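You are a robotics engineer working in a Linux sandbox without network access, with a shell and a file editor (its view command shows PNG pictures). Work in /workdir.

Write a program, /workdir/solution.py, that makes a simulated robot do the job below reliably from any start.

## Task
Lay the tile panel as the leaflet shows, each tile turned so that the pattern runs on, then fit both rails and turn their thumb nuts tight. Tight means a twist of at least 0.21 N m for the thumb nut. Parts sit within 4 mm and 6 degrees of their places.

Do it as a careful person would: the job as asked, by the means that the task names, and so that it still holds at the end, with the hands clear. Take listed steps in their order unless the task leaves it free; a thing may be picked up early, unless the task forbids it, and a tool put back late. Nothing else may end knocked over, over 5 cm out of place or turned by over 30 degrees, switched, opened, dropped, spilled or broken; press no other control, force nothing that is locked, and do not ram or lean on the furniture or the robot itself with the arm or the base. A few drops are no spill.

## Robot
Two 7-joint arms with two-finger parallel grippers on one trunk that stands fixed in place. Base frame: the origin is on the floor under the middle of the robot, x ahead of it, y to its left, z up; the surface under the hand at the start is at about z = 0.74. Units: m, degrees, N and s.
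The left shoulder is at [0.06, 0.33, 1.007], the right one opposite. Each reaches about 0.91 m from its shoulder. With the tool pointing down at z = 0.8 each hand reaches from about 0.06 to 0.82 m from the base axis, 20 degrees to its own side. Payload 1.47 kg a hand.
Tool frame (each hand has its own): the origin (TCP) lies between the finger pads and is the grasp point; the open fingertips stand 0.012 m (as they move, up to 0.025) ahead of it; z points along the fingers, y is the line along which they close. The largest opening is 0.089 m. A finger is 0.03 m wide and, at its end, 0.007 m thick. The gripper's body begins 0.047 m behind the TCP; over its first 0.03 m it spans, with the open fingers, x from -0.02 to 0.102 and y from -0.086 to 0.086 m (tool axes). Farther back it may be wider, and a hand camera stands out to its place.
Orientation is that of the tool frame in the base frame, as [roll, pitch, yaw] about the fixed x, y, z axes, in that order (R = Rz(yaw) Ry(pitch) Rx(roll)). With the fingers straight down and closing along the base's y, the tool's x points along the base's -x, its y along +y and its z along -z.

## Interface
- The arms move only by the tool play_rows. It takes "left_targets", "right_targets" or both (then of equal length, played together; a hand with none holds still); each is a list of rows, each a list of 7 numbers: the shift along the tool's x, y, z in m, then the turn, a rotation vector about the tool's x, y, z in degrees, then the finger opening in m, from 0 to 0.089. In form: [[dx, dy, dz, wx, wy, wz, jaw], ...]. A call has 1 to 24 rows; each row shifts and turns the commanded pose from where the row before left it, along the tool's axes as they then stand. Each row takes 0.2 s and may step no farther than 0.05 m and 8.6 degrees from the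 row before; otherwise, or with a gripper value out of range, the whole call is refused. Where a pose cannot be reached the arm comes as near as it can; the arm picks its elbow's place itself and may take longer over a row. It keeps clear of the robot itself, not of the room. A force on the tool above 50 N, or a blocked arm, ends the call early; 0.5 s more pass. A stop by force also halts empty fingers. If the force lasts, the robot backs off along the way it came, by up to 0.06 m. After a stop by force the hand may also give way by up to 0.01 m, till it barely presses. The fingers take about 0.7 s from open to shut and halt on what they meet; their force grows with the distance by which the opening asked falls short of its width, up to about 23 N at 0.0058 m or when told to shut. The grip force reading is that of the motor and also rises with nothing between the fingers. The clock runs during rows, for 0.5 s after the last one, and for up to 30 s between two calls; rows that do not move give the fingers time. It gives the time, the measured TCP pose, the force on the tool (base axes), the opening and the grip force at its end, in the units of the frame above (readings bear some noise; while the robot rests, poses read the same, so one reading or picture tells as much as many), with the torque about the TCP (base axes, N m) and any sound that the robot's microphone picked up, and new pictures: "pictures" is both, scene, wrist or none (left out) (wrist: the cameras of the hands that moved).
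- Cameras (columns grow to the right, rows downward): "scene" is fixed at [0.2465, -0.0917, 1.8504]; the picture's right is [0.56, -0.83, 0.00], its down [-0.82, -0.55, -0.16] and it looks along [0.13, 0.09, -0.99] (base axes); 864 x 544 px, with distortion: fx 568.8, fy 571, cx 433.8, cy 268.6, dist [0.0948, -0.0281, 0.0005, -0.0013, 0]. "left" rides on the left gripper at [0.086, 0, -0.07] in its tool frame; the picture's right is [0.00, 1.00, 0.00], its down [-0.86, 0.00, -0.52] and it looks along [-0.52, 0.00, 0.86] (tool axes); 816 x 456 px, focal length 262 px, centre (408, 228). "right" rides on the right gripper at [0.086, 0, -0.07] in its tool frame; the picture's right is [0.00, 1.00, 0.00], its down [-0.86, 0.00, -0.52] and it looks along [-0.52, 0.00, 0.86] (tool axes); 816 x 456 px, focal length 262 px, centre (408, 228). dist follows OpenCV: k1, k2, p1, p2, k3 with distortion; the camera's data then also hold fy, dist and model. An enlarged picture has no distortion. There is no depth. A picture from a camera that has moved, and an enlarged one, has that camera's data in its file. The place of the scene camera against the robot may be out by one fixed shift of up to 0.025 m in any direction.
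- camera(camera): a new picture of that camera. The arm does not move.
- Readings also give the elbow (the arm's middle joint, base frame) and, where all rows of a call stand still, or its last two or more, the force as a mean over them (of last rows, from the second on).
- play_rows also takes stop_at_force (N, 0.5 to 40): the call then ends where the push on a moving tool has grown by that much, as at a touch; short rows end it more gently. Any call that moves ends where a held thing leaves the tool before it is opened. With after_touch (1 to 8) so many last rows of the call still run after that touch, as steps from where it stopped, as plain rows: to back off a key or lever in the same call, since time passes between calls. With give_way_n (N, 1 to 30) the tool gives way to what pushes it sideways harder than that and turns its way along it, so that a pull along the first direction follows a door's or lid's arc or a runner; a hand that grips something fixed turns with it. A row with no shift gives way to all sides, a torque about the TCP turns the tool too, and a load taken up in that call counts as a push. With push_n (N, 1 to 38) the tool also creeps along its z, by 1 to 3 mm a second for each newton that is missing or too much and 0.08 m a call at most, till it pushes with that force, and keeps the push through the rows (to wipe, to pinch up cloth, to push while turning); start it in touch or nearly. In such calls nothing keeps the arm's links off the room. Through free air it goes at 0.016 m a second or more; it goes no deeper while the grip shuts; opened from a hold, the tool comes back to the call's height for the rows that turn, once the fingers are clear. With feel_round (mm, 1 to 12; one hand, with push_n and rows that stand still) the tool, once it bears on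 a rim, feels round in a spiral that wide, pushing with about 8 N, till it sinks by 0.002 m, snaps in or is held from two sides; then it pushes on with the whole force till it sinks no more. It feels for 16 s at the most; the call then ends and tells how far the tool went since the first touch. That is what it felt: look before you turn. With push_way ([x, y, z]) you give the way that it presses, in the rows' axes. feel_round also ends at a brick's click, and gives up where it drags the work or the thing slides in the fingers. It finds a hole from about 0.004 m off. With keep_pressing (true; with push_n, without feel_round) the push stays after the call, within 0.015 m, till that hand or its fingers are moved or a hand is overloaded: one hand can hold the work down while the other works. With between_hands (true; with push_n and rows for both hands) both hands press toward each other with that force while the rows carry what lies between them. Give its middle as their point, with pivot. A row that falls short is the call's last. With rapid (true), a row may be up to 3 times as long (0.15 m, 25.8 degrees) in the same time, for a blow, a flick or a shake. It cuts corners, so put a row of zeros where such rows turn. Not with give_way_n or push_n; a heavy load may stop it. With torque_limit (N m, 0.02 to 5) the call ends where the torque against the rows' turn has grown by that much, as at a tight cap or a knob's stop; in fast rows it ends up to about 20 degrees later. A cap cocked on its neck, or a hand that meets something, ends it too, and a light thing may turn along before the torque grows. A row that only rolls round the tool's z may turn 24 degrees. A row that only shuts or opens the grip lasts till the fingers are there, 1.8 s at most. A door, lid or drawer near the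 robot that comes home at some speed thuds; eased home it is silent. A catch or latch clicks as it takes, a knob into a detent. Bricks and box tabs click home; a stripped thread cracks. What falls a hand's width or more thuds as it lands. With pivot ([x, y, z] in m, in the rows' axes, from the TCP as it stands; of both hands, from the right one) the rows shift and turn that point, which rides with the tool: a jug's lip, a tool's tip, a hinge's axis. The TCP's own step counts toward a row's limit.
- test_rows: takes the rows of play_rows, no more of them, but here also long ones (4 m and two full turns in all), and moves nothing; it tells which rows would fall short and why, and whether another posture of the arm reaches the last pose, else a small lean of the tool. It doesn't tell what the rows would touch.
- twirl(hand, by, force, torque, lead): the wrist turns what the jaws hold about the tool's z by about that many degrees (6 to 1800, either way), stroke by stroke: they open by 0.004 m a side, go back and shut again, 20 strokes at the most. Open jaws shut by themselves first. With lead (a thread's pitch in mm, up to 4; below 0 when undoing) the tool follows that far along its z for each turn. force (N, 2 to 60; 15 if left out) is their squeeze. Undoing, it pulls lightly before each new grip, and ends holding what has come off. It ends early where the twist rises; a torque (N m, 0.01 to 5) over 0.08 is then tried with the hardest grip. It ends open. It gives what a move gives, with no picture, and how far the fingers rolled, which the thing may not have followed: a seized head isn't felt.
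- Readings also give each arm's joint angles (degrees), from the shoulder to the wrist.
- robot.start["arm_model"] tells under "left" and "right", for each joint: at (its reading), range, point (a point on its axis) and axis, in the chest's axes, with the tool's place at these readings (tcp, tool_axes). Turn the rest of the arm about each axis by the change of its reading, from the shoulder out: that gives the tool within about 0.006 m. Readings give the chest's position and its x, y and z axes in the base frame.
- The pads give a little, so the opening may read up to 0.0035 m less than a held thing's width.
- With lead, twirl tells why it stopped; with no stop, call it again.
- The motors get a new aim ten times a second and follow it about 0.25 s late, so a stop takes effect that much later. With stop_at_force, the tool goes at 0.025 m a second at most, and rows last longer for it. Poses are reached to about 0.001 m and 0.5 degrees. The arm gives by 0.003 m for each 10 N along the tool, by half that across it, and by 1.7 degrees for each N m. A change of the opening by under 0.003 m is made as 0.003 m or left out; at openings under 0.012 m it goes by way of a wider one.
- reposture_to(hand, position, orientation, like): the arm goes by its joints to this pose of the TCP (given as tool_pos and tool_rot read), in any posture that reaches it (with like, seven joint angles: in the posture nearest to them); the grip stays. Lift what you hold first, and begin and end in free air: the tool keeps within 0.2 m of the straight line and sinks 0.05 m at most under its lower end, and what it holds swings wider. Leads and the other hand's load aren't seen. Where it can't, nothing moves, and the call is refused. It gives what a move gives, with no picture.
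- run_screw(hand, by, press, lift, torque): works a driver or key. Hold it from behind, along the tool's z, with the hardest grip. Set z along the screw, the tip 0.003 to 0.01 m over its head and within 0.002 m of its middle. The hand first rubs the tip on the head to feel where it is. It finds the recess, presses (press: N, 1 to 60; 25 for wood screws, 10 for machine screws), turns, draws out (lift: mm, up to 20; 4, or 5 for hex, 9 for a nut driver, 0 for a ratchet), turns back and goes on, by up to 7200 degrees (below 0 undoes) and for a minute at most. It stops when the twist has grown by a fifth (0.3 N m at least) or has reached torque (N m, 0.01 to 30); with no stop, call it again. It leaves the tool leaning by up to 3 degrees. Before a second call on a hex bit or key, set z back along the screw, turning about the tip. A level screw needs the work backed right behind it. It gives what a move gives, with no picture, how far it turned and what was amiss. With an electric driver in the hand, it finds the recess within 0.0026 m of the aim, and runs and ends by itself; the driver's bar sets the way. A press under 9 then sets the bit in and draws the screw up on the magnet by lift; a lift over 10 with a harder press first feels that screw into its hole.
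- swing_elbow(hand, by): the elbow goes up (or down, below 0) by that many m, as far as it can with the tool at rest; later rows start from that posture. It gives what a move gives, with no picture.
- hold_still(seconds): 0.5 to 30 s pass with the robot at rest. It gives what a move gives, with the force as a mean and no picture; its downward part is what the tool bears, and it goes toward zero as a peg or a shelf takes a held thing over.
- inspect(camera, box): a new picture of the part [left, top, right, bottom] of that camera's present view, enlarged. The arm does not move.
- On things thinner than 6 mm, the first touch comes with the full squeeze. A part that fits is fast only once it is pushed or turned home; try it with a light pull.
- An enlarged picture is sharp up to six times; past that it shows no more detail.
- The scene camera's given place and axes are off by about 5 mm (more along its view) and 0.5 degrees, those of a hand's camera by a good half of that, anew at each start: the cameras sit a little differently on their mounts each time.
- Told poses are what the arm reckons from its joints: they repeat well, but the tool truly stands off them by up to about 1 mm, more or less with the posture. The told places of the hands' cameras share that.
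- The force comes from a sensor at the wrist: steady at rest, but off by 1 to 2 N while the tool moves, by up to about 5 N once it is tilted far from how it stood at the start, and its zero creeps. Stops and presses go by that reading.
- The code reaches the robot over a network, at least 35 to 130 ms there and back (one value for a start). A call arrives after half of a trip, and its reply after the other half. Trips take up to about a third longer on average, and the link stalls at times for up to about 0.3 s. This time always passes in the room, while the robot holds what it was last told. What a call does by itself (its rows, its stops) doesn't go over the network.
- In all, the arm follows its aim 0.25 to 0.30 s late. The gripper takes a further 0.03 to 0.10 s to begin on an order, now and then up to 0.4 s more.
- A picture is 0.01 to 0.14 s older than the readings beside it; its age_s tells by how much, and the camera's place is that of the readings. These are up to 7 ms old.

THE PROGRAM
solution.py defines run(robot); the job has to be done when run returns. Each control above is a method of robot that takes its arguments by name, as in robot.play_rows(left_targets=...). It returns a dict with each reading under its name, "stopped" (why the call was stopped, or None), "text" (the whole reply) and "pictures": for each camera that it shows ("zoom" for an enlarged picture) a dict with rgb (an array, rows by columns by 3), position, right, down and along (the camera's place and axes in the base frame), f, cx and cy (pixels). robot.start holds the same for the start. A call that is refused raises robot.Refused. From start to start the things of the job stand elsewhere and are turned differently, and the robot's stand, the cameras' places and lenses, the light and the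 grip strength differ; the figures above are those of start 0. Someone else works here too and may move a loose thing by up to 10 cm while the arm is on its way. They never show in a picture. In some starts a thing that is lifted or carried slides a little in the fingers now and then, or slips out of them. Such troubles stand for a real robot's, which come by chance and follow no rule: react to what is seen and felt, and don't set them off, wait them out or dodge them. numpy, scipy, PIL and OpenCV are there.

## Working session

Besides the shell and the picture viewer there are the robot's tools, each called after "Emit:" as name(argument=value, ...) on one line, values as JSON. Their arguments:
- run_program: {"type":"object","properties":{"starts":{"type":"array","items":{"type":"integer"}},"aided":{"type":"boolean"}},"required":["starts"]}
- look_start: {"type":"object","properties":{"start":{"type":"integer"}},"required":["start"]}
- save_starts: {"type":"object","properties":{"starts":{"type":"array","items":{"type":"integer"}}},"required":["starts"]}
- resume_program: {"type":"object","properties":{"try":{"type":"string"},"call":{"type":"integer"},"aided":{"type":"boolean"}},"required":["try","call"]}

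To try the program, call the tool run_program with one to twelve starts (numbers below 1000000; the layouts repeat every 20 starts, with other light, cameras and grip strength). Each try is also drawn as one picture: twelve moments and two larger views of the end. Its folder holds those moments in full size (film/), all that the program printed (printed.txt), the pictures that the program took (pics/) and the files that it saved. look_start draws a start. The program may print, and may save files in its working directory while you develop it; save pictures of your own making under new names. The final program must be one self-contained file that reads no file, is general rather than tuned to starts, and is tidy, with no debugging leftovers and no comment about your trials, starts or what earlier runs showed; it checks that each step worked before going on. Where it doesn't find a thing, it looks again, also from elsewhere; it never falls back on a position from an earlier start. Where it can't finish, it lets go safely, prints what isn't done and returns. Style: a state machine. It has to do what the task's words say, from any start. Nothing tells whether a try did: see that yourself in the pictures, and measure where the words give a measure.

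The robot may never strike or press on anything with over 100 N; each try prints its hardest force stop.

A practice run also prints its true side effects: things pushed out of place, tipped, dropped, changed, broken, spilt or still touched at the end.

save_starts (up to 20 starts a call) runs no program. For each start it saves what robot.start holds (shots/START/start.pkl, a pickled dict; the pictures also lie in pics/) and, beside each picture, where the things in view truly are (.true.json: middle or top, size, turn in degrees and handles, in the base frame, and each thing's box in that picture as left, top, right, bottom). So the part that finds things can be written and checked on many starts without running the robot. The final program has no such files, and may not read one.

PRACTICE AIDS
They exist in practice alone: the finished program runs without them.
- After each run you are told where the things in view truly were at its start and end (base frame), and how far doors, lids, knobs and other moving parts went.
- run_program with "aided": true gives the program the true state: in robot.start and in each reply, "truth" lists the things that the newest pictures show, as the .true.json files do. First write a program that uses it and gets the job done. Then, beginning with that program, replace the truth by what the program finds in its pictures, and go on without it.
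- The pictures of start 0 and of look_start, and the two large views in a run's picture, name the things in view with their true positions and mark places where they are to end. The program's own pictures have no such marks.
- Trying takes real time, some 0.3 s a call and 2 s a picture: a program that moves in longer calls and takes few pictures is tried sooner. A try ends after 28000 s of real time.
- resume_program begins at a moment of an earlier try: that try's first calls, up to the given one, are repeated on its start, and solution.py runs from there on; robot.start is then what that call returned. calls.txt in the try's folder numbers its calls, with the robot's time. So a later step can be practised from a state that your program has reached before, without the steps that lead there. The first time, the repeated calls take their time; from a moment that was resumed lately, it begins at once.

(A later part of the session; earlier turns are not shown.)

```bash
cd /workdir && cat src/p3_tile.py src/p4_frame.py src/p5_parts.py
```

```text
# ---------------------------------------------------------------- tiles
# A tile's +x side (blue) or +x+y corner (red, orange) belongs toward the panel's rim.

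STRIPE = (11.35 * MM, 19.1 * MM)
DOT_AT, DOT_R = -8.65 * MM, 9.65 * MM
WEDGES = ((1.95 * MM, 24.95 * MM), (-14.2 * MM, 9.9 * MM))     # apex x, half of the base
SUN_R, HALO_R, VALLEY_R, RAY_R = 18.8 * MM, 23.9 * MM, 34.2 * MM, 51.2 * MM
PAINT = {"red": (185, 72, 58), "blue": (92, 168, 208), "orange": (228, 142, 52),
         "white": (240, 230, 208), "dark": (80, 78, 76), "wood": (240, 196, 122),
         "plate": (168, 153, 128), "board": (132, 96, 72)}


def star():
    a = np.radians(np.arange(0, 91, 15))
    r = np.where(np.arange(7) % 2, RAY_R, VALLEY_R)
    return np.c_[r * np.cos(a), r * np.sin(a)] - TILE / 2


def tile_edges(colour):
    def tone(inner, outer):
        return unit(np.subtract(PAINT[inner], PAINT[outer]).astype(float))

    h, step = TILE / 2, 2.2 * MM
    white, paint = tone("white", colour), tone(colour, "white")
    if colour == "red":
        parts = [chain([(s, -h), (s, s), (-h, s)], t, step)
                 for s, t in zip(STRIPE, (paint, white))]
        parts.append(arc((DOT_AT, DOT_AT), DOT_R, white, 32))
    elif colour == "blue":
        parts = [edge((s, -h), (s, h), t, step) for s, t in zip(STRIPE, (paint, white))]
        parts += [chain([(-h, -base), (apex, 0), (-h, base)], t, step)
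                  for (apex, base), t in zip(WEDGES, (white, tone("dark", "white")))]
    else:
        parts = [chain(star(), paint, step), arc((-h, -h), HALO_R, white, 16, 4, 86),
                 arc((-h, -h), SUN_R, tone("dark", "white"), 14, 4, 86)]
    edges = np.vstack(parts)
    return edges[np.abs(edges[:, :2]).max(1) < h - 1.5 * MM]


def tile_look(colour, n):
    """An n x n grid of points on a tile's top face and the colours round them."""
    fine = 8 * n
    x, y = grid(*[(np.arange(fine) + 0.5 - fine / 2) * (TILE - 3 * MM) / fine] * 2).T
    face = np.tile(np.float32(PAINT[colour]), (len(x), 1))
    if colour == "red":
        rim = np.maximum(x, y)
        face[(rim > STRIPE[0]) & (rim < STRIPE[1])] = PAINT["white"]
        face[np.hypot(x - DOT_AT, y - DOT_AT) < DOT_R] = PAINT["white"]
    elif colour == "blue":
        face[(x > STRIPE[0]) & (x < STRIPE[1])] = PAINT["white"]
        for (apex, base), paint in zip(WEDGES, ("white", "dark")):
            face[np.abs(y) < (apex - x) * base / (apex + TILE / 2)] = PAINT[paint]
    else:
        r = np.hypot(x + TILE / 2, y + TILE / 2)
        a = np.degrees(np.arctan2(y + TILE / 2, x + TILE / 2))
        rim = 1 / np.interp(a, np.arange(0, 91, 15), 1 / np.hypot(*(star() + TILE / 2).T))
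        face[(r > rim) | (r < HALO_R)] = PAINT["white"]
        face[r < SUN_R] = PAINT["dark"]
    points = np.c_[x, y, 0 * x].reshape(n, 8, n, 8, 3).mean((1, 3)).reshape(-1, 3)
    return Look(points, face.reshape(n, 8, n, 8, 3).mean((1, 3)), 0.3 * TILE / n, shaded=True)


TILE_EDGES = {c: tile_edges(c) for c in COLOURS}
TILE_LOOKS = {c: tile_look(c, 14) for c in COLOURS}
TILE_GLANCES = {c: tile_look(c, 8) for c in COLOURS}


def fit_tile(pic, colour, T, level=False):
    """Refines a tile's pose, which keeps its height and tilt if level; None if it isn't there."""
    look = TILE_LOOKS[colour]
    T, match = climb(pic, look, T, 2 * MM, 6, (1, 1, 0, 0, 0, 1) if level else (1,) * 6)
    if match < 0.5:
        return None
    T, agree, _ = fit_pose([pic], lambda eye: TILE_EDGES[colour], T,
                           np.array([2.5, 1.5, 1, 0.7]) * MM,
                           **(LEVEL if level else dict(lift=0.02)))
    return T if agree > (0.88 if level else 0.75) and look.match(pic, T[None])[0] > 0.65 else None


def paint_masks(pic):
    r, g, b = np.moveaxis(pic.rgb + 4, -1, 0)
    return {"red": (r > 1.65 * g) & (b > 0.6 * g) & (r > 40),
            "blue": (b > 1.2 * r) & (g > 1.1 * r) & (b > 40),
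            "orange": ((r > 1.4 * g) & (b < 0.6 * g) & (r > 50))
            | ((r > 240) & (r > 1.15 * g) & (b < 0.64 * g))}


def find_tiles(pic, frame):
    """All tiles whose top face the picture shows, as (colour, pose)."""
    found, z = [], frame[2, 3] - PLATE_H + TILE_H
    window = int(0.04 * pic.f / (pic.camera[2, 3] - z))
    for colour, mask in paint_masks(pic).items():
        mask = cv2.blur(np.float32(mask), (window, window)) > 0.16
        for T in search(pic, TILE_GLANCES[colour], mask, z, 4 * MM, np.arange(0, 360, 15), 0.45):
            if any(np.linalg.norm(pic.project(T[:3, 3]) - pic.project(U[:3, 3])) < 0.5 * window
                   and c == colour for c, U in found):
                continue
            T = fit_tile(pic, colour, T)
            if T is None or abs(T[2, 3] - z) > 0.06 or tilt_of(T) > 60:
                continue
            level = resting(pic, T, frame, TILE_H)
            if level is not None and tilt_of(T) < 12:
                level = fit_tile(pic, colour, level, level=True)
                T = T if level is None else level
            if all(np.linalg.norm(T[:3, 3] - U[:3, 3]) > 0.014 for _, U in found):
                found.append((colour, T))
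    return found


# ---------------------------------------------------------------- the frame

WOOD_TONE, PLATE_TONE = unit(np.array([1, 0.7, 0.1])), unit(np.array([0.4, 0.6, 0.6]))


def frame_look():
    points = grid(*[np.array([-138, -112.5, -88, -55, -20, 20, 55, 88, 112.5, 138]) * MM] * 2, [0])
    far, near = points[:, :2].max(1), points[:, :2].min(1)
    colours = np.tile(np.float32(PAINT["plate"]), (len(points), 1))
    wood = (far > FIELD) | (far < -FIELD)
    colours[wood], points[wood, 2] = PAINT["wood"], BAR_H
    board = np.maximum(far, -near) > PLATE
    colours[board], points[board, 2] = PAINT["board"], 0
    keep = ~board | (np.abs(points[:, :2]).min(1) < 0.07)
    return Look(points[keep], colours[keep], 4 * MM)


def frame_edges():
    """The outer edges of the fixed bars, their inner edges and the plate's two open edges."""
    o, f, h, step = PLATE - 0.1 * MM, FIELD + 0.15 * MM, BAR_H, 4 * MM
    return (np.vstack([edge((o, -0.07, h), (o, 0.07, h), WOOD_TONE, step),
                       edge((0.07, o, h), (-0.07, o, h), WOOD_TONE, step)]),
            np.vstack([edge((f, 0.09, h), (f, -0.09, h), WOOD_TONE, 2 * step),
                       edge((-0.09, f, h), (0.09, f, h), WOOD_TONE, 2 * step)]),
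            np.vstack([edge((-o, 0.07, 0), (-o, -0.07, 0), PLATE_TONE, step),
                       edge((-0.07, -o, 0), (0.07, -o, 0), PLATE_TONE, step)]))


BAR_EDGES, FIELD_EDGES, PLATE_EDGES = frame_edges()
FRAME_EDGES = np.vstack([BAR_EDGES, FIELD_EDGES, PLATE_EDGES])
FRAME_LOOK = frame_look()


def find_frame(pic):
    z = TABLE_Z + BOARD_H + PLATE_H
    tries = variants(pose(), grid(np.arange(0.3, 0.7, 0.01), np.arange(-0.3, 0.3, 0.01), [z]),
                     grid([0], [0], np.arange(-40, 41, 8)))
    T = tries[np.argmax(FRAME_LOOK.match(pic, tries))]
    T, match = climb(pic, FRAME_LOOK, T, 4 * MM, 3)
    T, agree, _ = fit_pose([pic], lambda eye: FRAME_EDGES, T, np.array([8, 5, 3, 2, 1.5]) * MM,
                           lean=1.0)
    return pose(T[:3, 3], rz(yaw_of(T))) if match > 0.7 and agree > 0.6 else None


def white_balance(pic, frame):
    """Gains for red, green and blue that give the bare plate its usual hue."""
    points = apply(frame, grid(*[np.linspace(-0.08, 0.08, 9)] * 2, [0]))
    seen = np.median(pic.sample(pic.project(points[pic.shows(points)])), 0)
    return np.float32(np.array([1.12, 1, 0.86]) * seen[1] / seen)


# ---------------------------------------------------------------- rails and the leaflet

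def rail_edges():
    x, y, step = RAIL_L / 2, RAIL_W / 2, 3 * MM
    return np.vstack([chain([(x, -y), (x, y), (-x, y), (-x, -y), (x, -y)], WOOD_TONE, step)]
                     + [arc((k * PIN_AT, 0), RAIL_BORE, -WOOD_TONE, 20) for k in (-1, 0, 1)])


def rail_look():
    along = np.linspace(-0.095, 0.095, 14)
    wood = grid(along, [-6 * MM, 6 * MM], [0])
    beside = np.vstack([grid(along, [-0.018, 0.018], [0]),
                        grid([-0.108, 0.108], [-6 * MM, 0, 6 * MM], [0])])
    colours = [PAINT["wood"]] * len(wood) + [PAINT["board"]] * len(beside)
    return Look(np.vstack([wood, beside]), colours, 2.5 * MM)


RAIL_EDGES, RAIL_LOOK = rail_edges(), rail_look()


def fit_rail(pic, T, reaches=(6, 4, 2.5, 1.5, 1), least=0.65, **slack):
    """Refines a rail's pose; gives None unless its outline and its holes are seen."""
    T, agree, _ = fit_pose([pic], lambda eye: RAIL_EDGES, T, np.array(reaches) * MM, **slack)
    holes = apply(T, grid([-PIN_AT, 0, PIN_AT], [0], [0]))
    holes = holes[pic.shows(holes)]
    if agree < least or len(holes) < 2:
        return None
    rings = [pic.sample(pic.project(holes[:, None] + arc((0, 0), r, UP, 12)[:, :3] @ T[:3, :3].T))
             for r in (RAIL_BORE - MM, RAIL_BORE + 2.5 * MM)]
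    inner, outer = (ring[..., :2].mean((1, 2)) for ring in rings)
    return T if np.all(inner < 0.88 * outer) else None


def find_rails(pic, frame):
    """The rails that a picture shows."""
    r, g, b = np.moveaxis(pic.blurred(1.5) + 4, -1, 0)
    wood = (r > g) & (r < 1.42 * g) & (b > 0.52 * g) & (b < 0.74 * g) & (g > np.median(g))
    found, z = [], frame[2, 3] - PLATE_H + RAIL_H
    for T in search(pic, RAIL_LOOK, wood, z, 6 * MM, np.arange(0, 180, 5), 0.5):
        if any(np.all(np.abs(apply(inv(U), T[:3, 3]))[:2] < (0.15, 0.015)) for U in found):
            continue
        T = fit_rail(pic, climb(pic, RAIL_LOOK, T, 4 * MM, 2, (1, 1, 1, 0, 0, 1))[0],
                     lean=(0.5, 8.0))
        if T is None or abs(T[2, 3] - z) > 0.05:
            continue
        level = resting(pic, T, frame, RAIL_H)
        if level is not None and tilt_of(T) < 3.5 and abs(level[2, 3] - T[2, 3]) < 6 * MM:
            level = fit_rail(pic, level, (1.5, 1), **LEVEL)
            T = T if level is None else level
        found.append(T)
    return found


def leaflet_look():
    """Points on the leaning card, from the middle of its foot, and points just outside it."""
    w, h = LEAFLET_HALF
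    card = np.vstack([grid([0.012], np.linspace(-w + 0.012, w - 0.012, 14)),
                      grid(np.linspace(0.02, h, 8), [-w + 0.008, w - 0.008])])
    beside = np.vstack([grid([-0.012], np.linspace(-w, w, 14)),
                        grid(np.linspace(0.02, h, 8), [-w - 0.016, w + 0.016])])
    points = np.vstack([card, beside])
    colours = [PAINT["white"]] * len(card) + [PAINT["dark"]] * len(beside)
    return Look(np.c_[points, np.maximum(points[:, 0], 0)], colours, 6 * MM)


LEAFLET_LOOK = leaflet_look()


def find_leaflet(pic, frame):
    foot = frame[:3, 3] - (BOARD_H + PLATE_H) * UP
    tries = variants(pose(foot), grid(np.arange(0.15, 0.45, 0.012), np.arange(-0.36, 0.36, 0.012),
                                      [0]), grid([0], [0], np.arange(-48, 49, 4)))
    T = tries[np.argmax(LEAFLET_LOOK.match(pic, tries))]
    T, match = climb(pic, LEAFLET_LOOK, T, 6 * MM, 2)
    return T if match > 0.6 else None


# ---------------------------------------------------------------- thumb nuts

NUT_MIDDLE = np.array([0, 0, -0.4 * NUT_H])
NUT_BODIES = ((NUT_R - 0.2 * MM, 0.0, -NUT_DISC), (NUT_BOSS, -NUT_DISC, -NUT_H))


def brass_view(pic):
    """A copy of a picture whose channels are likeness to brass and brightness."""
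    r, g, b = np.moveaxis(pic.rgb + 3, -1, 0)
    glare = np.clip((g - 190) / 50, 0, 1) * np.clip((1.22 - r / g) / 0.1, 0, 1)
    brass = (np.clip((0.68 + 0.2 * glare - b / g) / 0.2, 0, 1)
             * np.clip((r / g - 0.85) / 0.12, 0, 1) * np.clip((1.75 - r / g) / 0.2, 0, 1))
    view = copy.copy(pic)
    view.rgb, view.blurs = np.dstack([100 * brass, 40 * np.log(g), 0 * g]), {}
    return view


def nut_edges(eye):
    """The nut's outline as seen from eye, and the mouth of its bore."""
    parts, bearing = [], np.degrees(np.arctan2(eye[1], eye[0]))
    for (radius, top, bottom), other in zip(NUT_BODIES, NUT_BODIES[::-1]):
        half = np.degrees(np.arccos(min(1, radius / max(np.hypot(*eye[:2]), 1e-6))))
        own = []
        for z, out in ((top, 1), (bottom, -1)):
            faces = (eye[2] - z) * out > 0
            first, last = (half, 360 - half) if faces else (-half, half)
            rim = arc((0, 0, z), radius, (1, 0, 0), int((last - first) * radius / 0.09) + 1,
                      bearing + first, bearing + last)
            rim[:, 3:6] *= np.sign(eye[2] - z)
            own.append(rim)
        for side in (-1, 1) if half > 0 else ():
            x, y = radius * rz(bearing + side * half)[:2, 0]
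            own.append(edge(*[(x, y, bottom), (x, y, top)][::side], (1, 0, 0), 1.5 * MM))
        own = np.vstack(own)
        sight = own[:, None, :3] + (np.arange(-30, 31)[:, None] * MM
                                    * unit(own[:, None, :3] - eye))
        parts.append(own[~np.any((np.hypot(sight[..., 0], sight[..., 1]) < other[0] + 0.5 * MM)
                                 & (sight[..., 2] < other[1]) & (sight[..., 2] > other[2]), 1)])
    for z, out in ((0, 1), (-NUT_H, -1)):
        if unit(eye - z * UP)[2] * out > 0.3:
            parts.append(arc((0, 0, z), NUT_BORE, (0, -out, 0), 20))
    return np.vstack(parts)


def nut_candidates(pic, z, others):
    """Places on the plane z of brass patches of a nut's size; others are known things' corners."""
    mask = np.uint8(brass_view(pic).rgb[..., 0] > 55)
    for corners in others:
        if pic.shows(corners).any():
            uv = np.clip(pic.project(corners), -5000, 5000)
            cv2.fillConvexPoly(mask, cv2.convexHull(np.int32(uv)), 0)
    for step in (cv2.MORPH_OPEN, cv2.MORPH_CLOSE):
        mask = cv2.morphologyEx(mask, step, np.ones((4, 4), np.uint8))
    for outline in cv2.findContours(mask, cv2.RETR_EXTERNAL, cv2.CHAIN_APPROX_SIMPLE)[0]:
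        middle, sides, _ = cv2.minAreaRect(outline)
        p = pic.on_plane(middle, z)
        corners = np.float32([pic.on_plane(uv, z)[:2] for uv in cv2.convexHull(outline)[:, 0]])
        whole = outline.min() > 1 and np.all(outline.max((0, 1)) < pic.size - 2)
        if (whole and 2.5e-4 < cv2.contourArea(corners) < 1.4e-3 and min(sides) > 0.5 * max(sides)
                and np.linalg.norm(p[:2] - pic.camera[:2, 3]) < 0.45):
            yield p


def nut_outline(view, near):
    """The brass patch nearest to a point, as a mask at a quarter of the picture's size."""
    small = cv2.resize(view.rgb[..., 0], None, fx=0.25, fy=0.25, interpolation=cv2.INTER_AREA)
    contours, _ = cv2.findContours(cv2.morphologyEx(np.uint8(small > 50), cv2.MORPH_OPEN,
                                                    np.ones((3, 3), np.uint8)),
                                   cv2.RETR_EXTERNAL, cv2.CHAIN_APPROX_NONE)
    disc = np.pi * (NUT_R * view.scale_at(near) / 4) ** 2
    contours = [c for c in contours if 0.35 * disc < cv2.contourArea(c) < 1.8 * disc]
    if not contours:
        return None
    best = min(contours, key=lambda c: np.linalg.norm(4 * c.mean((0, 1)) - view.project(near)))
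    return cv2.drawContours(np.zeros(small.shape, np.uint8), [best], 0, 1, -1)


def nut_overlap(views, masks, T):
    """How well a nut at T covers the brass patches, from 0 to 1."""
    shares = []
    for view, mask in zip(views, masks):
        drawn = np.zeros_like(mask)
        for rims in NUT_RIMS:
            uv = np.int32(16 * (view.project(apply(T, rims)) - 1.5) / 4)
            cv2.fillConvexPoly(drawn, cv2.convexHull(uv), 1, shift=4)
        shares.append(cv2.countNonZero(drawn & mask) / max(1, cv2.countNonZero(drawn | mask)))
    return np.mean(shares)


NUT_RIMS = [np.vstack([arc((0, 0, z), radius, UP, 16)[:, :3] for z in ends])
            for radius, *ends in NUT_BODIES]


def fit_nut(views, T, reaches=(3, 2, 1.5, 1.4), **slack):
    T, agree, _ = fit_pose(views, nut_edges, T, np.array(reaches) * MM, turn=0.01, **slack)
    return T, agree


def find_nut(pics, near):
    """The pose of the nut near a point, however it lies, from views of different sides."""
    views = [brass_view(pic) for pic in pics]
    masks = [nut_outline(view, near) for view in views]
    if any(mask is None for mask in masks):
        return None
    across, sums = np.zeros((3, 3)), np.zeros(3)
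    for view, mask in zip(views, masks):
        eye = view.camera[:3, 3]
        ray = unit(view.on_plane(4 * np.argwhere(mask).mean(0)[::-1] + 1.5, 0) - eye)
        across += np.eye(3) - np.outer(ray, ray)
        sums += eye - ray * (ray @ eye)
    middle = np.linalg.solve(across, sums)
    results = []
    for tilt in (0, 30, 55, 90, 125, 180):
        tries = [pose(middle, rz(bearing) @ ry(tilt)) @ pose(-NUT_MIDDLE)
                 for bearing in np.arange(0, 360 if tilt % 180 else 1, 15)]
        T = max(tries, key=lambda T: nut_overlap(views, masks, T))
        T, agree = fit_nut(views, T, lean=15.0)
        results.append((agree + 2 * nut_overlap(views, masks, T), agree, T))
    score, agree, T = max(results, key=lambda result: result[0])
    return T if agree > 0.6 and score > 2.3 else None
```

```bash
cd /workdir && cat src/p6_arm.py src/p7_room.py
```

```text
# ---------------------------------------------------------------- the arms

WIDE_BOX = [130, 0, 686, 310]         # the part of a hand camera's view that is free of fingers
TRAVEL_Z = TABLE_Z + 0.16
WRIST = 0.3                           # from the TCP back to the wrist
TOUCH = 4.0                           # N


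class Setback(Exception):
    """A step did not work out; the job lets go safely, looks again and goes on."""


def path(A, B, spin=None, step=0.04):
    """Poses on the straight way from A to B; spin is the turn about the vertical to take."""
    spin = 0.0 if spin is None else spin
    rest = logr(A[:3, :3].T @ rz(-spin) @ B[:3, :3])
    shift = B[:3, 3] - A[:3, 3]
    n = int(np.ceil(max(np.linalg.norm(shift) / step, 1e-6,
                        (abs(spin) + np.degrees(np.linalg.norm(rest))) / 8)))
    return [pose(A[:3, 3] + t * shift, rz(t * spin) @ A[:3, :3] @ rotv(t * rest))
            for t in np.arange(1, n + 1) / n]


def backed(T, distance):
    """A tool pose drawn back along its fingers."""
    return shifted(T, -distance * T[:3, 2])


def raised(T, z):
    return shifted(T, max(0.0, z - T[2, 3]) * UP)


def view_pose(target, heading, lean, distance, above=15.0):
    """The tool pose that shows target so many degrees above the middle of the picture."""
    R = hand_axes(heading, lean)
    sight = R @ ry(above) @ CAMERA_MOUNT[:3, 2]
    return pose(np.asarray(target) - distance * sight - R @ CAMERA_MOUNT[:3, 3], R)


class Arm:
    """One arm with its gripper and its camera."""

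    def __init__(self, robot, side):
        self.robot, self.side, self.sign = robot, side, 1 if side == "left" else -1
        model = robot.start["arm_model"][side]
        chest = pose(robot.start["chest position"], np.array(robot.start["chest axes"]).T)
        self.zero, self.limits = np.radians(model["at"]), np.radians(model["range"])
        self.points = apply(chest, model["point"])
        self.axes = np.array(model["axis"]) @ chest[:3, :3].T
        self.home = chest @ pose(model["tcp"], np.array(model["tool_axes"]).T)
        self.mount, self.gain, self.frame = CAMERA_MOUNT, 1.0, None
        self.jaw, self.parked = JAW_OPEN, False
        self.read(robot.start)
        self.aim = self.tool

    def read(self, reply):
        turn = Rotation.from_euler("xyz", reply[self.side + "_tool_rot"], degrees=True)
        self.tool = pose(reply[self.side + "_tool_pos"], turn.as_matrix())
        self.joints = np.radians(reply[self.side + "_joint angles"])
        self.force = np.array(reply[self.side + "_wrist_force"])
        self.twist = np.dot(reply[self.side + "_torque"], self.tool[:3, 2])
        self.width = reply[self.side + "_grip_width"]
        self.stopped = reply.get("stopped")

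    def forward(self, q):
        """The tool's pose and the Jacobian at the joint angles q (radians)."""
        T, axes, points = np.eye(4), [], []
        for axis, point, angle in zip(self.axes, self.points, q - self.zero):
            axes.append(T[:3, :3] @ axis)
            points.append(apply(T, point))
            R = rotv(axis * angle)
            T = T @ pose(point - R @ point, R)
        T = T @ self.home
        return T, np.vstack([np.cross(axes, T[:3, 3] - np.array(points)).T, np.array(axes).T])

    def posture(self, T):
        """Joint angles, elbow up, that reach T clear of the other shoulder; or else None."""
        if apart(backed(T, WRIST), pose(self.points[0] * [1, -1, 1])) < 0.165:
            return None
        out = T[:3, 3] - self.points[0]
        q = np.array([np.arctan2(out[1], out[0]) * self.axes[0][2], 0.2, 0, 1.5, 0, 1.3, 0])
        at, J = self.forward(q)
        x = at[:3, :3].T @ T[:3, 0]
        q[6] = np.arctan2(x[1], x[0]) * np.sign(J[3:, 6] @ at[:3, 2])
        for _ in range(40):
            at, J = self.forward(q)
            error = np.r_[T[:3, 3] - at[:3, 3], 0.3 * logr(T[:3, :3] @ at[:3, :3].T), -0.02 * q[2]]
            J = np.vstack([J[:3], 0.3 * J[3:], 0.02 * np.eye(7)[2]])
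            step = np.linalg.solve(J.T @ J + 1e-4 * np.eye(7), J.T @ error)
            q += step * min(1, 0.4 / max(1e-9, np.abs(step).max()))
            q[6] = wrap(q[6], 2 * np.pi)
            q[:6] = np.clip(q[:6], self.limits[:6, 0] + 0.06, self.limits[:6, 1] - 0.06)
            if np.abs(step).max() < 2e-3:
                break
        inside = self.limits[6, 0] + 0.15 < q[6] < self.limits[6, 1] - 0.15
        return q if inside and q[3] > 0.4 and np.linalg.norm(error[:6]) < MM else None

    def reaches(self, *poses):
        return all(self.posture(T) is not None for T in poses)

    def spin_to(self, T):
        """The turn about the vertical that leads to T without passing the wrist's end stop."""
        q = self.posture(T)
        if q is None:
            raise Setback(f"the {self.side} arm can't reach that pose")
        by_joints = np.degrees(self.forward(self.joints)[1][5] @ (q - self.joints))
        return by_joints + wrap(yaw_of(T @ inv(self.aim)) - by_joints)

    def play(self, poses, **options):
        """Plays the poses as rows; tells whether they ran to their end."""
        self.parked = False
        for first in range(0, len(poses), 24):
            part = [self.aim] + poses[first:first + 24]
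            rows = [[*map(float, D[:3, 3]), *map(float, np.degrees(logr(D[:3, :3]))), self.jaw]
                    for D in (inv(A) @ B for A, B in zip(part, part[1:]))]
            self.read(self.robot.play_rows(**{self.side + "_targets": rows}, **options))
            self.aim = part[-1]
            if self.stopped or "push_n" in options:
                self.aim = pose(self.tool[:3, 3], part[0][:3, :3])
                if turn_between(self.aim, self.tool) > 1.5:
                    self.aim = self.tool
            if self.stopped:
                return False
        return True

    def arrived(self):
        off, turned = self.tool[:3, 3] - self.aim[:3, 3], turn_between(self.tool, self.aim)
        if np.linalg.norm(off) > 1.2 * MM or turned > 0.6:
            self.aim = self.tool
        if self.stopped or np.linalg.norm(off) > 6 * MM or turned > 4:
            raise Setback(f"the {self.side} arm did not arrive: {self.stopped or 'it fell short'}")

    def move(self, *targets, jaw=None, spin=None, step=0.04):
        """Goes through free air by way of the targets, and comes to rest."""
        self.jaw = self.jaw if jaw is None else float(jaw)
        poses = [self.aim]
        for T in targets:
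            poses += path(poses[-1], T, spin, step) + [T]
        self.play(poses[1:])
        self.arrived()

    def feel(self, T, force=TOUCH, step=4 * MM):
        """Goes slowly toward T; tells whether something stopped the hand on the way."""
        return not self.play(path(self.aim, T, step=step), stop_at_force=force)

    def grip(self, jaw):
        self.jaw = float(jaw)
        self.play([self.aim, self.aim])

    def twirl(self, turns):
        """Turns a nut on, or off if turns is negative, till it is tight or has come off."""
        way = float(np.sign(turns))
        options = dict(lead=way * NUT_LEAD / MM, **(dict(torque=NUT_AIM) if way > 0 else {}))
        for _ in range(6):
            reply = self.robot.twirl(hand=self.side, by=360 * way * min(way * turns, 3), **options)
            self.read(reply)
            turns -= way * abs(reply["fingers rolled"]) / 360
            if self.stopped or way * turns < 0.25:
                break
        self.aim, self.jaw = self.tool, 0 if self.width < NUT_FLATS + 3 * MM else self.width

    def holds(self, width):
        return self.jaw == 0 and width - 5 * MM < self.width < width + 3 * MM

    def travel(self, T, jaw=None):
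        """Goes to T by way of a height that clears everything on the table."""
        high = raised(T, TRAVEL_Z)
        q = self.posture(high)
        if q is None:
            raise Setback(f"the {self.side} arm can't reach that pose")
        if self.aim[2, 3] < TRAVEL_Z - 5 * MM:
            self.move(raised(self.aim, TRAVEL_Z))
        self.read(self.robot.reposture_to(
            hand=self.side, position=high[:3, 3].tolist(), like=np.degrees(q).tolist(),
            orientation=Rotation.from_matrix(T[:3, :3]).as_euler("xyz", degrees=True).tolist()))
        self.aim = high
        self.move(T, jaw=jaw)

    def park(self):
        if not self.parked:
            self.travel(pose([0.3, 0.55 * self.sign, TABLE_Z + 0.3], hand_axes(0)), JAW_OPEN)
            self.parked = True

    def picture(self, box=None):
        if box is None:
            shot = self.robot.camera(camera=self.side)["pictures"][self.side]
        else:
            shot = self.robot.inspect(camera=self.side, box=box)["pictures"]["zoom"]
        return Picture(shot, self.tool, self.mount, self.width, self.gain)

    def close_up(self, points, margin):
        """An enlarged picture of the points, with a margin (metres) round them."""
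        view = self.robot.start["pictures"][self.side]
        size = np.array(np.shape(view["rgb"])[1::-1])
        seen = apply(inv(self.tool @ self.mount), np.atleast_2d(points))
        uv = view["f"] * seen[:, :2] / seen[:, 2:] + [view["cx"], view["cy"]]
        spare = view["f"] * margin / seen[:, 2:]
        low, high = (uv - spare).min(0), (uv + spare).max(0)
        half = size * np.clip(((high - low) / size).max(), 1 / 6, 1) / 2
        middle = np.clip((low + high) / 2, half, size - half)
        return self.picture([int(v) for v in np.r_[middle - half, middle + half]])


# ---------------------------------------------------------------- places and free room

@dataclass(eq=False)
class Part:
    """A loose part: a tile of some colour, a rail or a nut."""
    kind: str
    pose: np.ndarray
    examined: bool = False            # a nut's pose is known only after a close look


@dataclass(eq=False)
class Place:
    """Where a part belongs, in the panel's frame, and where one was last seen there."""
    name: str
    kind: str
    pose: np.ndarray
    gaps: tuple = ()                  # the axes along which a tile can be laid short and pushed
    seen: np.ndarray = None
    done: bool = False
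    tries: int = 0
    pushes: int = 0


SIZES = {**{c: (TILE, TILE, TILE_H) for c in COLOURS}, "rail": (RAIL_L, RAIL_W, RAIL_H),
         "nut": (NUT_FLATS, NUT_FLATS, NUT_H)}


def panel_places():
    """The leaflet's steps in their order: the rows from far to near, the rails, the nuts."""
    places, at = [], FIELD - TILE / 2 - 0.3 * MM - (TILE + 0.35 * MM) * np.arange(4)
    for row, col in itertools.product(range(4), repeat=2):
        rim = np.array([row in (0, 3), col in (0, 3)])
        colour = COLOURS[2 - rim.sum()]
        x, y = np.sign([at[row], at[col]]) * (rim if colour == "blue" else 1)
        yaw = np.degrees(np.arctan2(y, x)) - (0 if colour == "blue" else 45)
        gaps = [axis for axis, (own, other) in enumerate([(row, col), (col, row)])
                if own < 3 or other == 3]
        places.append(Place(f"the {colour} tile in row {row + 1}, column {col + 1}", colour,
                            pose([at[row], at[col], TILE_H], rz(yaw)), tuple(gaps)))
    for kind, z in (("rail", RAIL_H), ("nut", RAIL_H + NUT_H)):
        places.append(Place(f"the right {kind}", kind, pose([0, -POST_LINE, z])))
        places.append(Place(f"the near {kind}", kind, pose([-POST_LINE, 0, z], rz(90))))
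    return places


def block(T, low, high):
    """An obstacle: the box from low to high in the frame T."""
    low, high = np.array(low, float), np.array(high, float)
    return inv(T @ pose((low + high) / 2)), np.abs(high - low) / 2


def corners_of(kind, T):
    x, y, z = SIZES[kind]
    return apply(T, grid([-x / 2, x / 2], [-y / 2, y / 2], [-z, 0]))


def part_block(kind, T):
    x, y, z = SIZES[kind]
    return block(T, (-x / 2, -y / 2, -z), (x / 2, y / 2, 0))


def fixed_blocks(frame, leaflet):
    """The table, the board, the frame with its cleats and posts, and the leaflet."""
    x, y = BOARD_HALF
    r, cleat = 3 * MM, PLATE + 11 * MM
    boxes = [((-2, -2, -1), (2, 2, -PLATE_H - BOARD_H)), ((-x, -y, -0.1), (x, y, -PLATE_H)),
             ((-PLATE, -PLATE, -0.1), (PLATE, PLATE, 0)),
             ((-PLATE, -PLATE, -0.1), (-FIELD, -FIELD, BAR_H))]
    pairs = [((FIELD, -PLATE, -0.1), (PLATE, PLATE, BAR_H)),
             ((-POST_LINE - r, -r, -0.1), (-POST_LINE + r, r, STUD_H)),
             ((-POST_LINE - r, PIN_AT - r, -0.1), (-POST_LINE + r, PIN_AT + r, PIN_H))]
    pairs += [((-cleat, k * 0.083, -0.1), (cleat, k * 0.121, -2 * MM)) for k in (-1, 1)]
    boxes += pairs + [[(b, a, z) for a, b, z in box] for box in pairs]
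    blocks = [block(frame, *box) for box in boxes]
    if leaflet is not None:
        w, h = LEAFLET_HALF
        blocks.append(block(leaflet @ pose(R=ry(-45)), (0, -w - 0.01, -0.16),
                            (h * np.sqrt(2) + 0.01, w + 0.01, 0.008)))
    return blocks


def hand_points(jaw):
    """Points on the fingers and on the gripper's body, in the tool's frame."""
    across, tip = np.linspace(-0.015, 0.015, 9), tip_reach(jaw)
    half = np.vstack([
        grid(across, jaw / 2 + np.array([0, 3.5, 7]) * MM, tip - np.array([0, 4]) * MM),
        grid(across, jaw / 2 + np.array([0, 0.5, 1]) * FINGER, tip - np.array([8, 13, 18]) * MM),
        grid(across[::2], jaw / 2 + np.array([0, 17]) * MM, tip - np.array([25, 32, 40]) * MM),
        grid([-0.02, 0, 0.02], [jaw / 2 + 0.025], [tip - 0.045]),
        grid([-0.02, 0.02], np.linspace(0, jaw / 2 + 0.042, 5), [-0.047, -0.077]),
        grid([0.06, 0.08, 0.102], [0, 0.025, 0.05], [-0.047, -0.077]),
        grid([-0.045, 0.045], [0, 0.025, 0.05], [-0.077, -0.12, -0.16, -0.2, -0.25])])
    return np.vstack([half, half * [1, -1, 1]])


def part_points(kind):
    x, y, z = SIZES[kind]
    if kind == "nut":
        return np.vstack(NUT_RIMS)
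    return grid(np.linspace(-x / 2, x / 2, int(x / 0.008)), np.linspace(-y / 2, y / 2, 5), [-z, 0])


def clearance(points, blocks):
    """The least distance from the points to the blocks; negative inside one."""
    frames, halves = (np.array(column) for column in zip(*blocks))
    out = np.abs(points @ frames[:, :3, :3].transpose(0, 2, 1) + frames[:, None, :3, 3])
    out -= halves[:, None]
    return np.min(np.linalg.norm(np.maximum(out, 0), axis=-1) + np.minimum(out.max(-1), 0))


def top_grip(kind, turn, depth, pitch=0):
    """The tool's pose in a part's frame, with the fingertips depth below its top face."""
    return backed(pose(-depth * UP, hand_axes(turn, pitch)), tip_reach(SIZES[kind][1]))
```

```bash
cd /workdir && cat src/p8_plan.py
```

```text
# ---------------------------------------------------------------- what is known, and what to take

GAP = 19 * MM                         # room for a finger beside a tile that is being laid
GRIPS = {"tile": (range(0, 360, 90), (0, 12, -12, 24, -24), (12, 10, 7, 5.5)),
         "rail": ((0, 180), (0,), (4.5,)),
         "nut": (range(0, 360, 30), (0,), (9, 7, 5.5))}     # turns, pitches, depths in mm
NUT_TILT = 20.0                       # a nut that leans more is stood up before it is fitted


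@dataclass(eq=False)
class Plan:
    """How a part is taken and where it goes: to its place, or else to a spot aside."""
    arm: Arm
    part: Part
    grip: np.ndarray                  # the tool's pose in the part's frame
    opening: float
    goal: np.ndarray                  # the part's pose at the end of the carry
    cost: float
    place: Place = None
    gap: int = None

    @property
    def take(self):
        return self.part.pose @ self.grip

    @property
    def put(self):
        return self.goal @ self.grip

    @property
    def hover(self):
        return raised(backed(self.take, 0.045), TABLE_Z + 0.085)


class Bench:
    """The parts and places as they were last seen."""

    def __init__(self):
        self.places, self.loose, self.leaflet = panel_places(), [], None
        self.mishaps = []             # tool poses at which a grip went wrong

    def things(self, arm, without=None):
        """The kind and pose of every part, loose or in its place."""
        return ([(p.kind, p.pose) for p in self.loose if p is not without]
                + [(p.kind, arm.frame @ p.seen) for p in self.places if p.seen is not None])

    def blocks(self, arm, without=None):
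        return (fixed_blocks(arm.frame, self.leaflet)
                + [part_block(*thing) for thing in self.things(arm, without)])

    def on_frame(self, arm):
        """The loose parts that lie on the frame."""
        return [p for p in self.loose
                if np.abs(apply(inv(arm.frame), p.pose[:3, 3])[:2]).max() < PLATE + 5 * MM]

    def update(self, arm, pic, kinds, found):
        """Puts the parts found in a picture in the stead of those that it ought to show."""
        def in_view(part):
            return pic.shows(corners_of(part.kind, part.pose)[1::2]).all()

        def same(part, kind, T, distance, turn=180):
            p = pic.on_plane(pic.project(part.pose[:3, 3]), T[2, 3])
            return (part.kind == kind and np.linalg.norm(p - T[:3, 3]) < distance and abs(
                wrap(yaw_of(part.pose) - yaw_of(T), 360 if kind in COLOURS else 180)) <= turn)

        placed = [(p.kind, arm.frame @ p.seen) for p in self.places if p.seen is not None]
        found = [p for p in found if not any(same(p, *thing, 0.01, 15) for thing in placed)]
        found = [p for p in found
                 if in_view(p) or not any(same(p, q.kind, q.pose, 0.025) for q in self.loose)]
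        self.loose = [q for q in self.loose if q.kind not in kinds or not (
            any(same(p, q.kind, q.pose, 0.025) for p in found)
            or in_view(q) and apart(q.pose, pic.camera) < 0.3)] + found

    def see_tiles(self, arm, pic):
        """Notes the loose tiles; laid ones look like further tiles where the pattern runs on."""
        laid = [part_block(p.kind, arm.frame @ p.seen) for p in self.places[:16]
                if p.seen is not None]

        def loose(colour, T):
            middle, sun = apply(T, [[0, 0, -TILE_H / 2], [-TILE / 2, -TILE / 2, 0]])
            sun = pic.on_plane(pic.project(sun), arm.frame[2, 3] + TILE_H)
            if all(p.seen is not None for p in self.places if p.kind == colour):
                return False
            if colour == "orange" and self.places[5].done and apart(pose(sun), arm.frame) < 5 * MM:
                return False
            return not laid or clearance(middle[None], laid) > 4 * MM

        tiles = [Part(*tile) for tile in find_tiles(pic, arm.frame) if loose(*tile)]
        self.update(arm, pic, COLOURS, tiles)

    def see_all(self, arm, pic):
        self.see_tiles(arm, pic)
        self.update(arm, pic, ["rail"], [Part("rail", T) for T in find_rails(pic, arm.frame)])
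        others = [corners_of(*thing) for thing in self.things(arm) if thing[0] != "nut"]
        others += [corners_of("nut", arm.frame @ p.seen) for p in self.places[18:]
                   if p.seen is not None]
        bar, whole, corner = [FIELD, PLATE], [-PLATE, PLATE], [-PLATE, -FIELD]
        others += [apply(arm.frame, grid(x, y, [-PLATE_H, BAR_H]))
                   for x, y in ((bar, whole), (whole, bar), (corner, corner))]
        nuts = []
        for p in nut_candidates(pic, arm.frame[2, 3] - PLATE_H + NUT_H / 2, others):
            level = resting(pic, pose(p), arm.frame, NUT_H / 2)
            nuts.append(Part("nut", shifted(pose(p) if level is None else level, NUT_H / 2 * UP)))
        self.update(arm, pic, ["nut"], nuts)

    def room_for(self, arm, part, grip):
        """The opening that leaves the hand most room at a grip, and that room."""
        width, blocks, T = SIZES[part.kind][1], self.blocks(arm, part), part.pose @ grip
        shut = clearance(apply(T, hand_points(width)), blocks)
        rooms = [(min(shut, side - MM, clearance(apply(T, hand_points(width + 2 * side)), blocks)),
                  side) for side in (8 * MM, 5.5 * MM, 3.5 * MM)]
        room, side = max(rooms, key=lambda r: (min(r[0], 3.5 * MM), r[1]))
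        return width + 2 * side, room

    def top_grips(self, arm, part):
        """Grips from above as (grip, opening, cost), each as deep as there is room for."""
        turns, pitches, depths = GRIPS["tile" if part.kind in COLOURS else part.kind]
        _, width, height = SIZES[part.kind]
        for turn, pitch in itertools.product(turns, pitches):
            options = []
            for depth in depths:
                grip = top_grip(part.kind, turn, depth * MM, pitch)
                if apply(grip, hand_points(width))[:, 2].min() < 2 * MM - height:
                    continue
                opening, room = self.room_for(arm, part, grip)
                cost = (depths[0] - depth + abs(pitch)) / 2 + max(0, 3 - room / MM) ** 2
                if room > -MM:
                    options.append((grip, opening, cost))
                if room > 3 * MM:
                    break
            if options:
                yield min(options, key=lambda option: option[-1])

    def strain(self, arm, T):
        """A cost for a tool pose that is far out, close to the trunk or has failed before."""
        out = np.linalg.norm(T[:2, 3] - arm.points[0][:2])
        nose = apply(T, [0.1, 0, -0.07])[0]
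        failed = sum(apart(T, U) < 0.02 and turn_between(T, U) < 40 for U in self.mishaps)
        return 10 * out + 100 * max(0, out - 0.62) + 100 * max(0, 0.22 - nose) + 5 * failed

    def low_way(self, arm, plan):
        """Tool poses from over a held part's bed to over its goal, just clear of everything."""
        points = apply(inv(plan.grip), part_points(plan.part.kind))
        points, blocks = np.vstack([points, hand_points(arm.width)]), self.blocks(arm)
        least = TABLE_Z + (0.022 if plan.part.kind == "nut" else 0.044)
        way, heights = [arm.aim] + path(arm.aim, plan.put, arm.spin_to(plan.put), 0.024), []
        for T in way:
            T = shifted(T, (least - apply(T, points)[:, 2].min()) * UP)
            while clearance(apply(T, points), blocks) < 9 * MM and T[2, 3] < TABLE_Z + 0.3:
                T = shifted(T, 3 * MM * UP)
            heights.append(T[2, 3])
        rows = np.arange(len(way))
        fall = 0.012 * np.maximum(np.abs(rows[:, None] - rows) - 1, 0)
        return [pose([*T[:2, 3], z], T[:3, :3]) for T, z in zip(way, (heights - fall).max(1))]

    def plans_to_fit(self, arm, part, place):
        """Ways to take a part and bring it straight to its place."""
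        for grip, opening, cost in self.top_grips(arm, part):
            if part.kind in COLOURS:
                gap = int(abs((place.pose @ grip)[1, 1]) > 0.7)
                goals = [shifted(place.pose, -GAP * np.eye(3)[gap])] if gap in place.gaps else []
            else:
                gap, goals = None, [place.pose @ pose(R=rz(k)) for k in (0, 180)]
            for goal in goals:
                plan = Plan(arm, part, grip, opening, arm.frame @ goal, cost, place, gap)
                plan.cost += self.strain(arm, plan.take) + 1.5 * self.strain(arm, plan.put)
                yield plan

    def free_spot(self, arm, part, out=0.2):
        """A flat spot on the arm's side of the board with room for a part and the fingers."""
        near = apply(arm.frame, [-0.03, out * arm.sign, 0])
        half = np.array(SIZES[part.kind][:2]) / 2 if part.kind == "rail" else np.full(2, 0.03)
        spots = grid(np.arange(-0.12, 0.121, 0.02), np.arange(-0.38, 0.381, 0.02), [-PLATE_H])
        spots = apply(arm.frame, spots[np.all(np.abs(spots[:, :2]) + half + 0.01 < BOARD_HALF, 1)])
        patch = grid(*[np.linspace(-h, h, 1 + int(h / 0.008)) for h in half], [0])
        blocks = self.blocks(arm, part)[2:]
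        rooms = np.array([clearance(p + patch + 2 * MM * UP, blocks) for p in spots])
        costs = np.linalg.norm((spots - near)[:, :2], axis=1) - 30 * np.minimum(rooms, 0.03)
        return spots[np.argmin(costs)]

    def plans_to_set_aside(self, arm, part):
        """Ways to put a part flat on the board, where it can be taken as it is needed."""
        spot = self.free_spot(arm, part) + SIZES[part.kind][2] * UP
        for grip, opening, cost in self.top_grips(arm, part):
            for yaw in (0, 180) if part.kind == "rail" else (0, 90, 180, 270):
                plan = Plan(arm, part, grip, opening, pose(spot, rz(yaw)), cost)
                plan.cost += self.strain(arm, plan.take) + self.strain(arm, plan.put)
                yield plan

    def side_grips(self, arm, part):
        """Grips on a fallen nut's flats as (way, back, grip, cost).

        The tool leans by back toward the nut's axis; way is 1 if its camera is on that side.
        """
        blocks, hand = self.blocks(arm, part), hand_points(NUT_FLATS + 0.01)
        middle, axis = apply(part.pose, [0, 0, -NUT_DISC / 2]), part.pose[:3, 2]
        bearings = [np.degrees(np.arctan2(axis[1], axis[0]))]
        leans = [(1, back) for back in range(-10, 26, 5)]
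        leans += [(-1, back) for back in range(-10, 56, 5)]
        for bearing, (way, back) in itertools.product(
                range(0, 360, 60) if tilt_of(part.pose) > 170 else bearings, leans):
            R = hand_axes(bearing + 90 * (1 - way), -way * back)
            if not arm.reaches(backed(pose(middle, R), 0.02)):
                continue
            for reach, shift in itertools.product((9, 7, 5, 3, 0.5), (0, 4, -4, 8, -8)):
                take = pose(middle + R @ [shift * MM, 0, reach * MM - tip_reach(NUT_FLATS)], R)
                if clearance(apply(take, hand), blocks) > 0.7 * MM:
                    yield way, back, inv(part.pose) @ take, (9 - reach) ** 2 / 5 + 0.4 * abs(shift)

    def plans_to_stand_up(self, arm, part):
        """Ways to take a fallen nut and put it down upright, or at least nearer to that."""
        spot, blocks = self.free_spot(arm, part, 0.28), self.blocks(arm, part)
        hand = hand_points(NUT_FLATS + 0.01)
        for way, back, grip, cost in self.side_grips(arm, part):
            for over in range(55 if way > 0 else 25, -11, -5):
                left = tilt_of(part.pose) - back - over
                goal = pose(R=hand_axes(0, way * over)) @ inv(grip)
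                points = apply(goal, part_points("nut"))
                goal = shifted(goal, -np.r_[points.mean(0)[:2], points[:, 2].min()])
                if left >= 0 and apply(goal @ grip, hand)[:, 2].min() > MM:
                    break
            cost += np.interp(left, [8, 22, 28, 108, 118, 180], [0, 7, 20, 40, 70, 90])
            for heading in (0, 90 * arm.sign, -90 * arm.sign):
                plan = Plan(arm, part, grip, NUT_FLATS + 0.012, pose(spot, rz(heading)) @ goal,
                            cost + (abs(back) + abs(over)) / 15)
                plan.cost += self.strain(arm, plan.take) + self.strain(arm, plan.put)
                if clearance(apply(plan.put, hand), blocks) > 0:
                    yield plan


def best_plan(plans):
    """The cheapest plan whose poses its arm can reach."""
    for plan in sorted(plans, key=lambda plan: plan.cost):
        if plan.arm.reaches(plan.take, raised(plan.hover, TRAVEL_Z), plan.put,
                            raised(plan.put, TRAVEL_Z)):
            return plan
    return None
```

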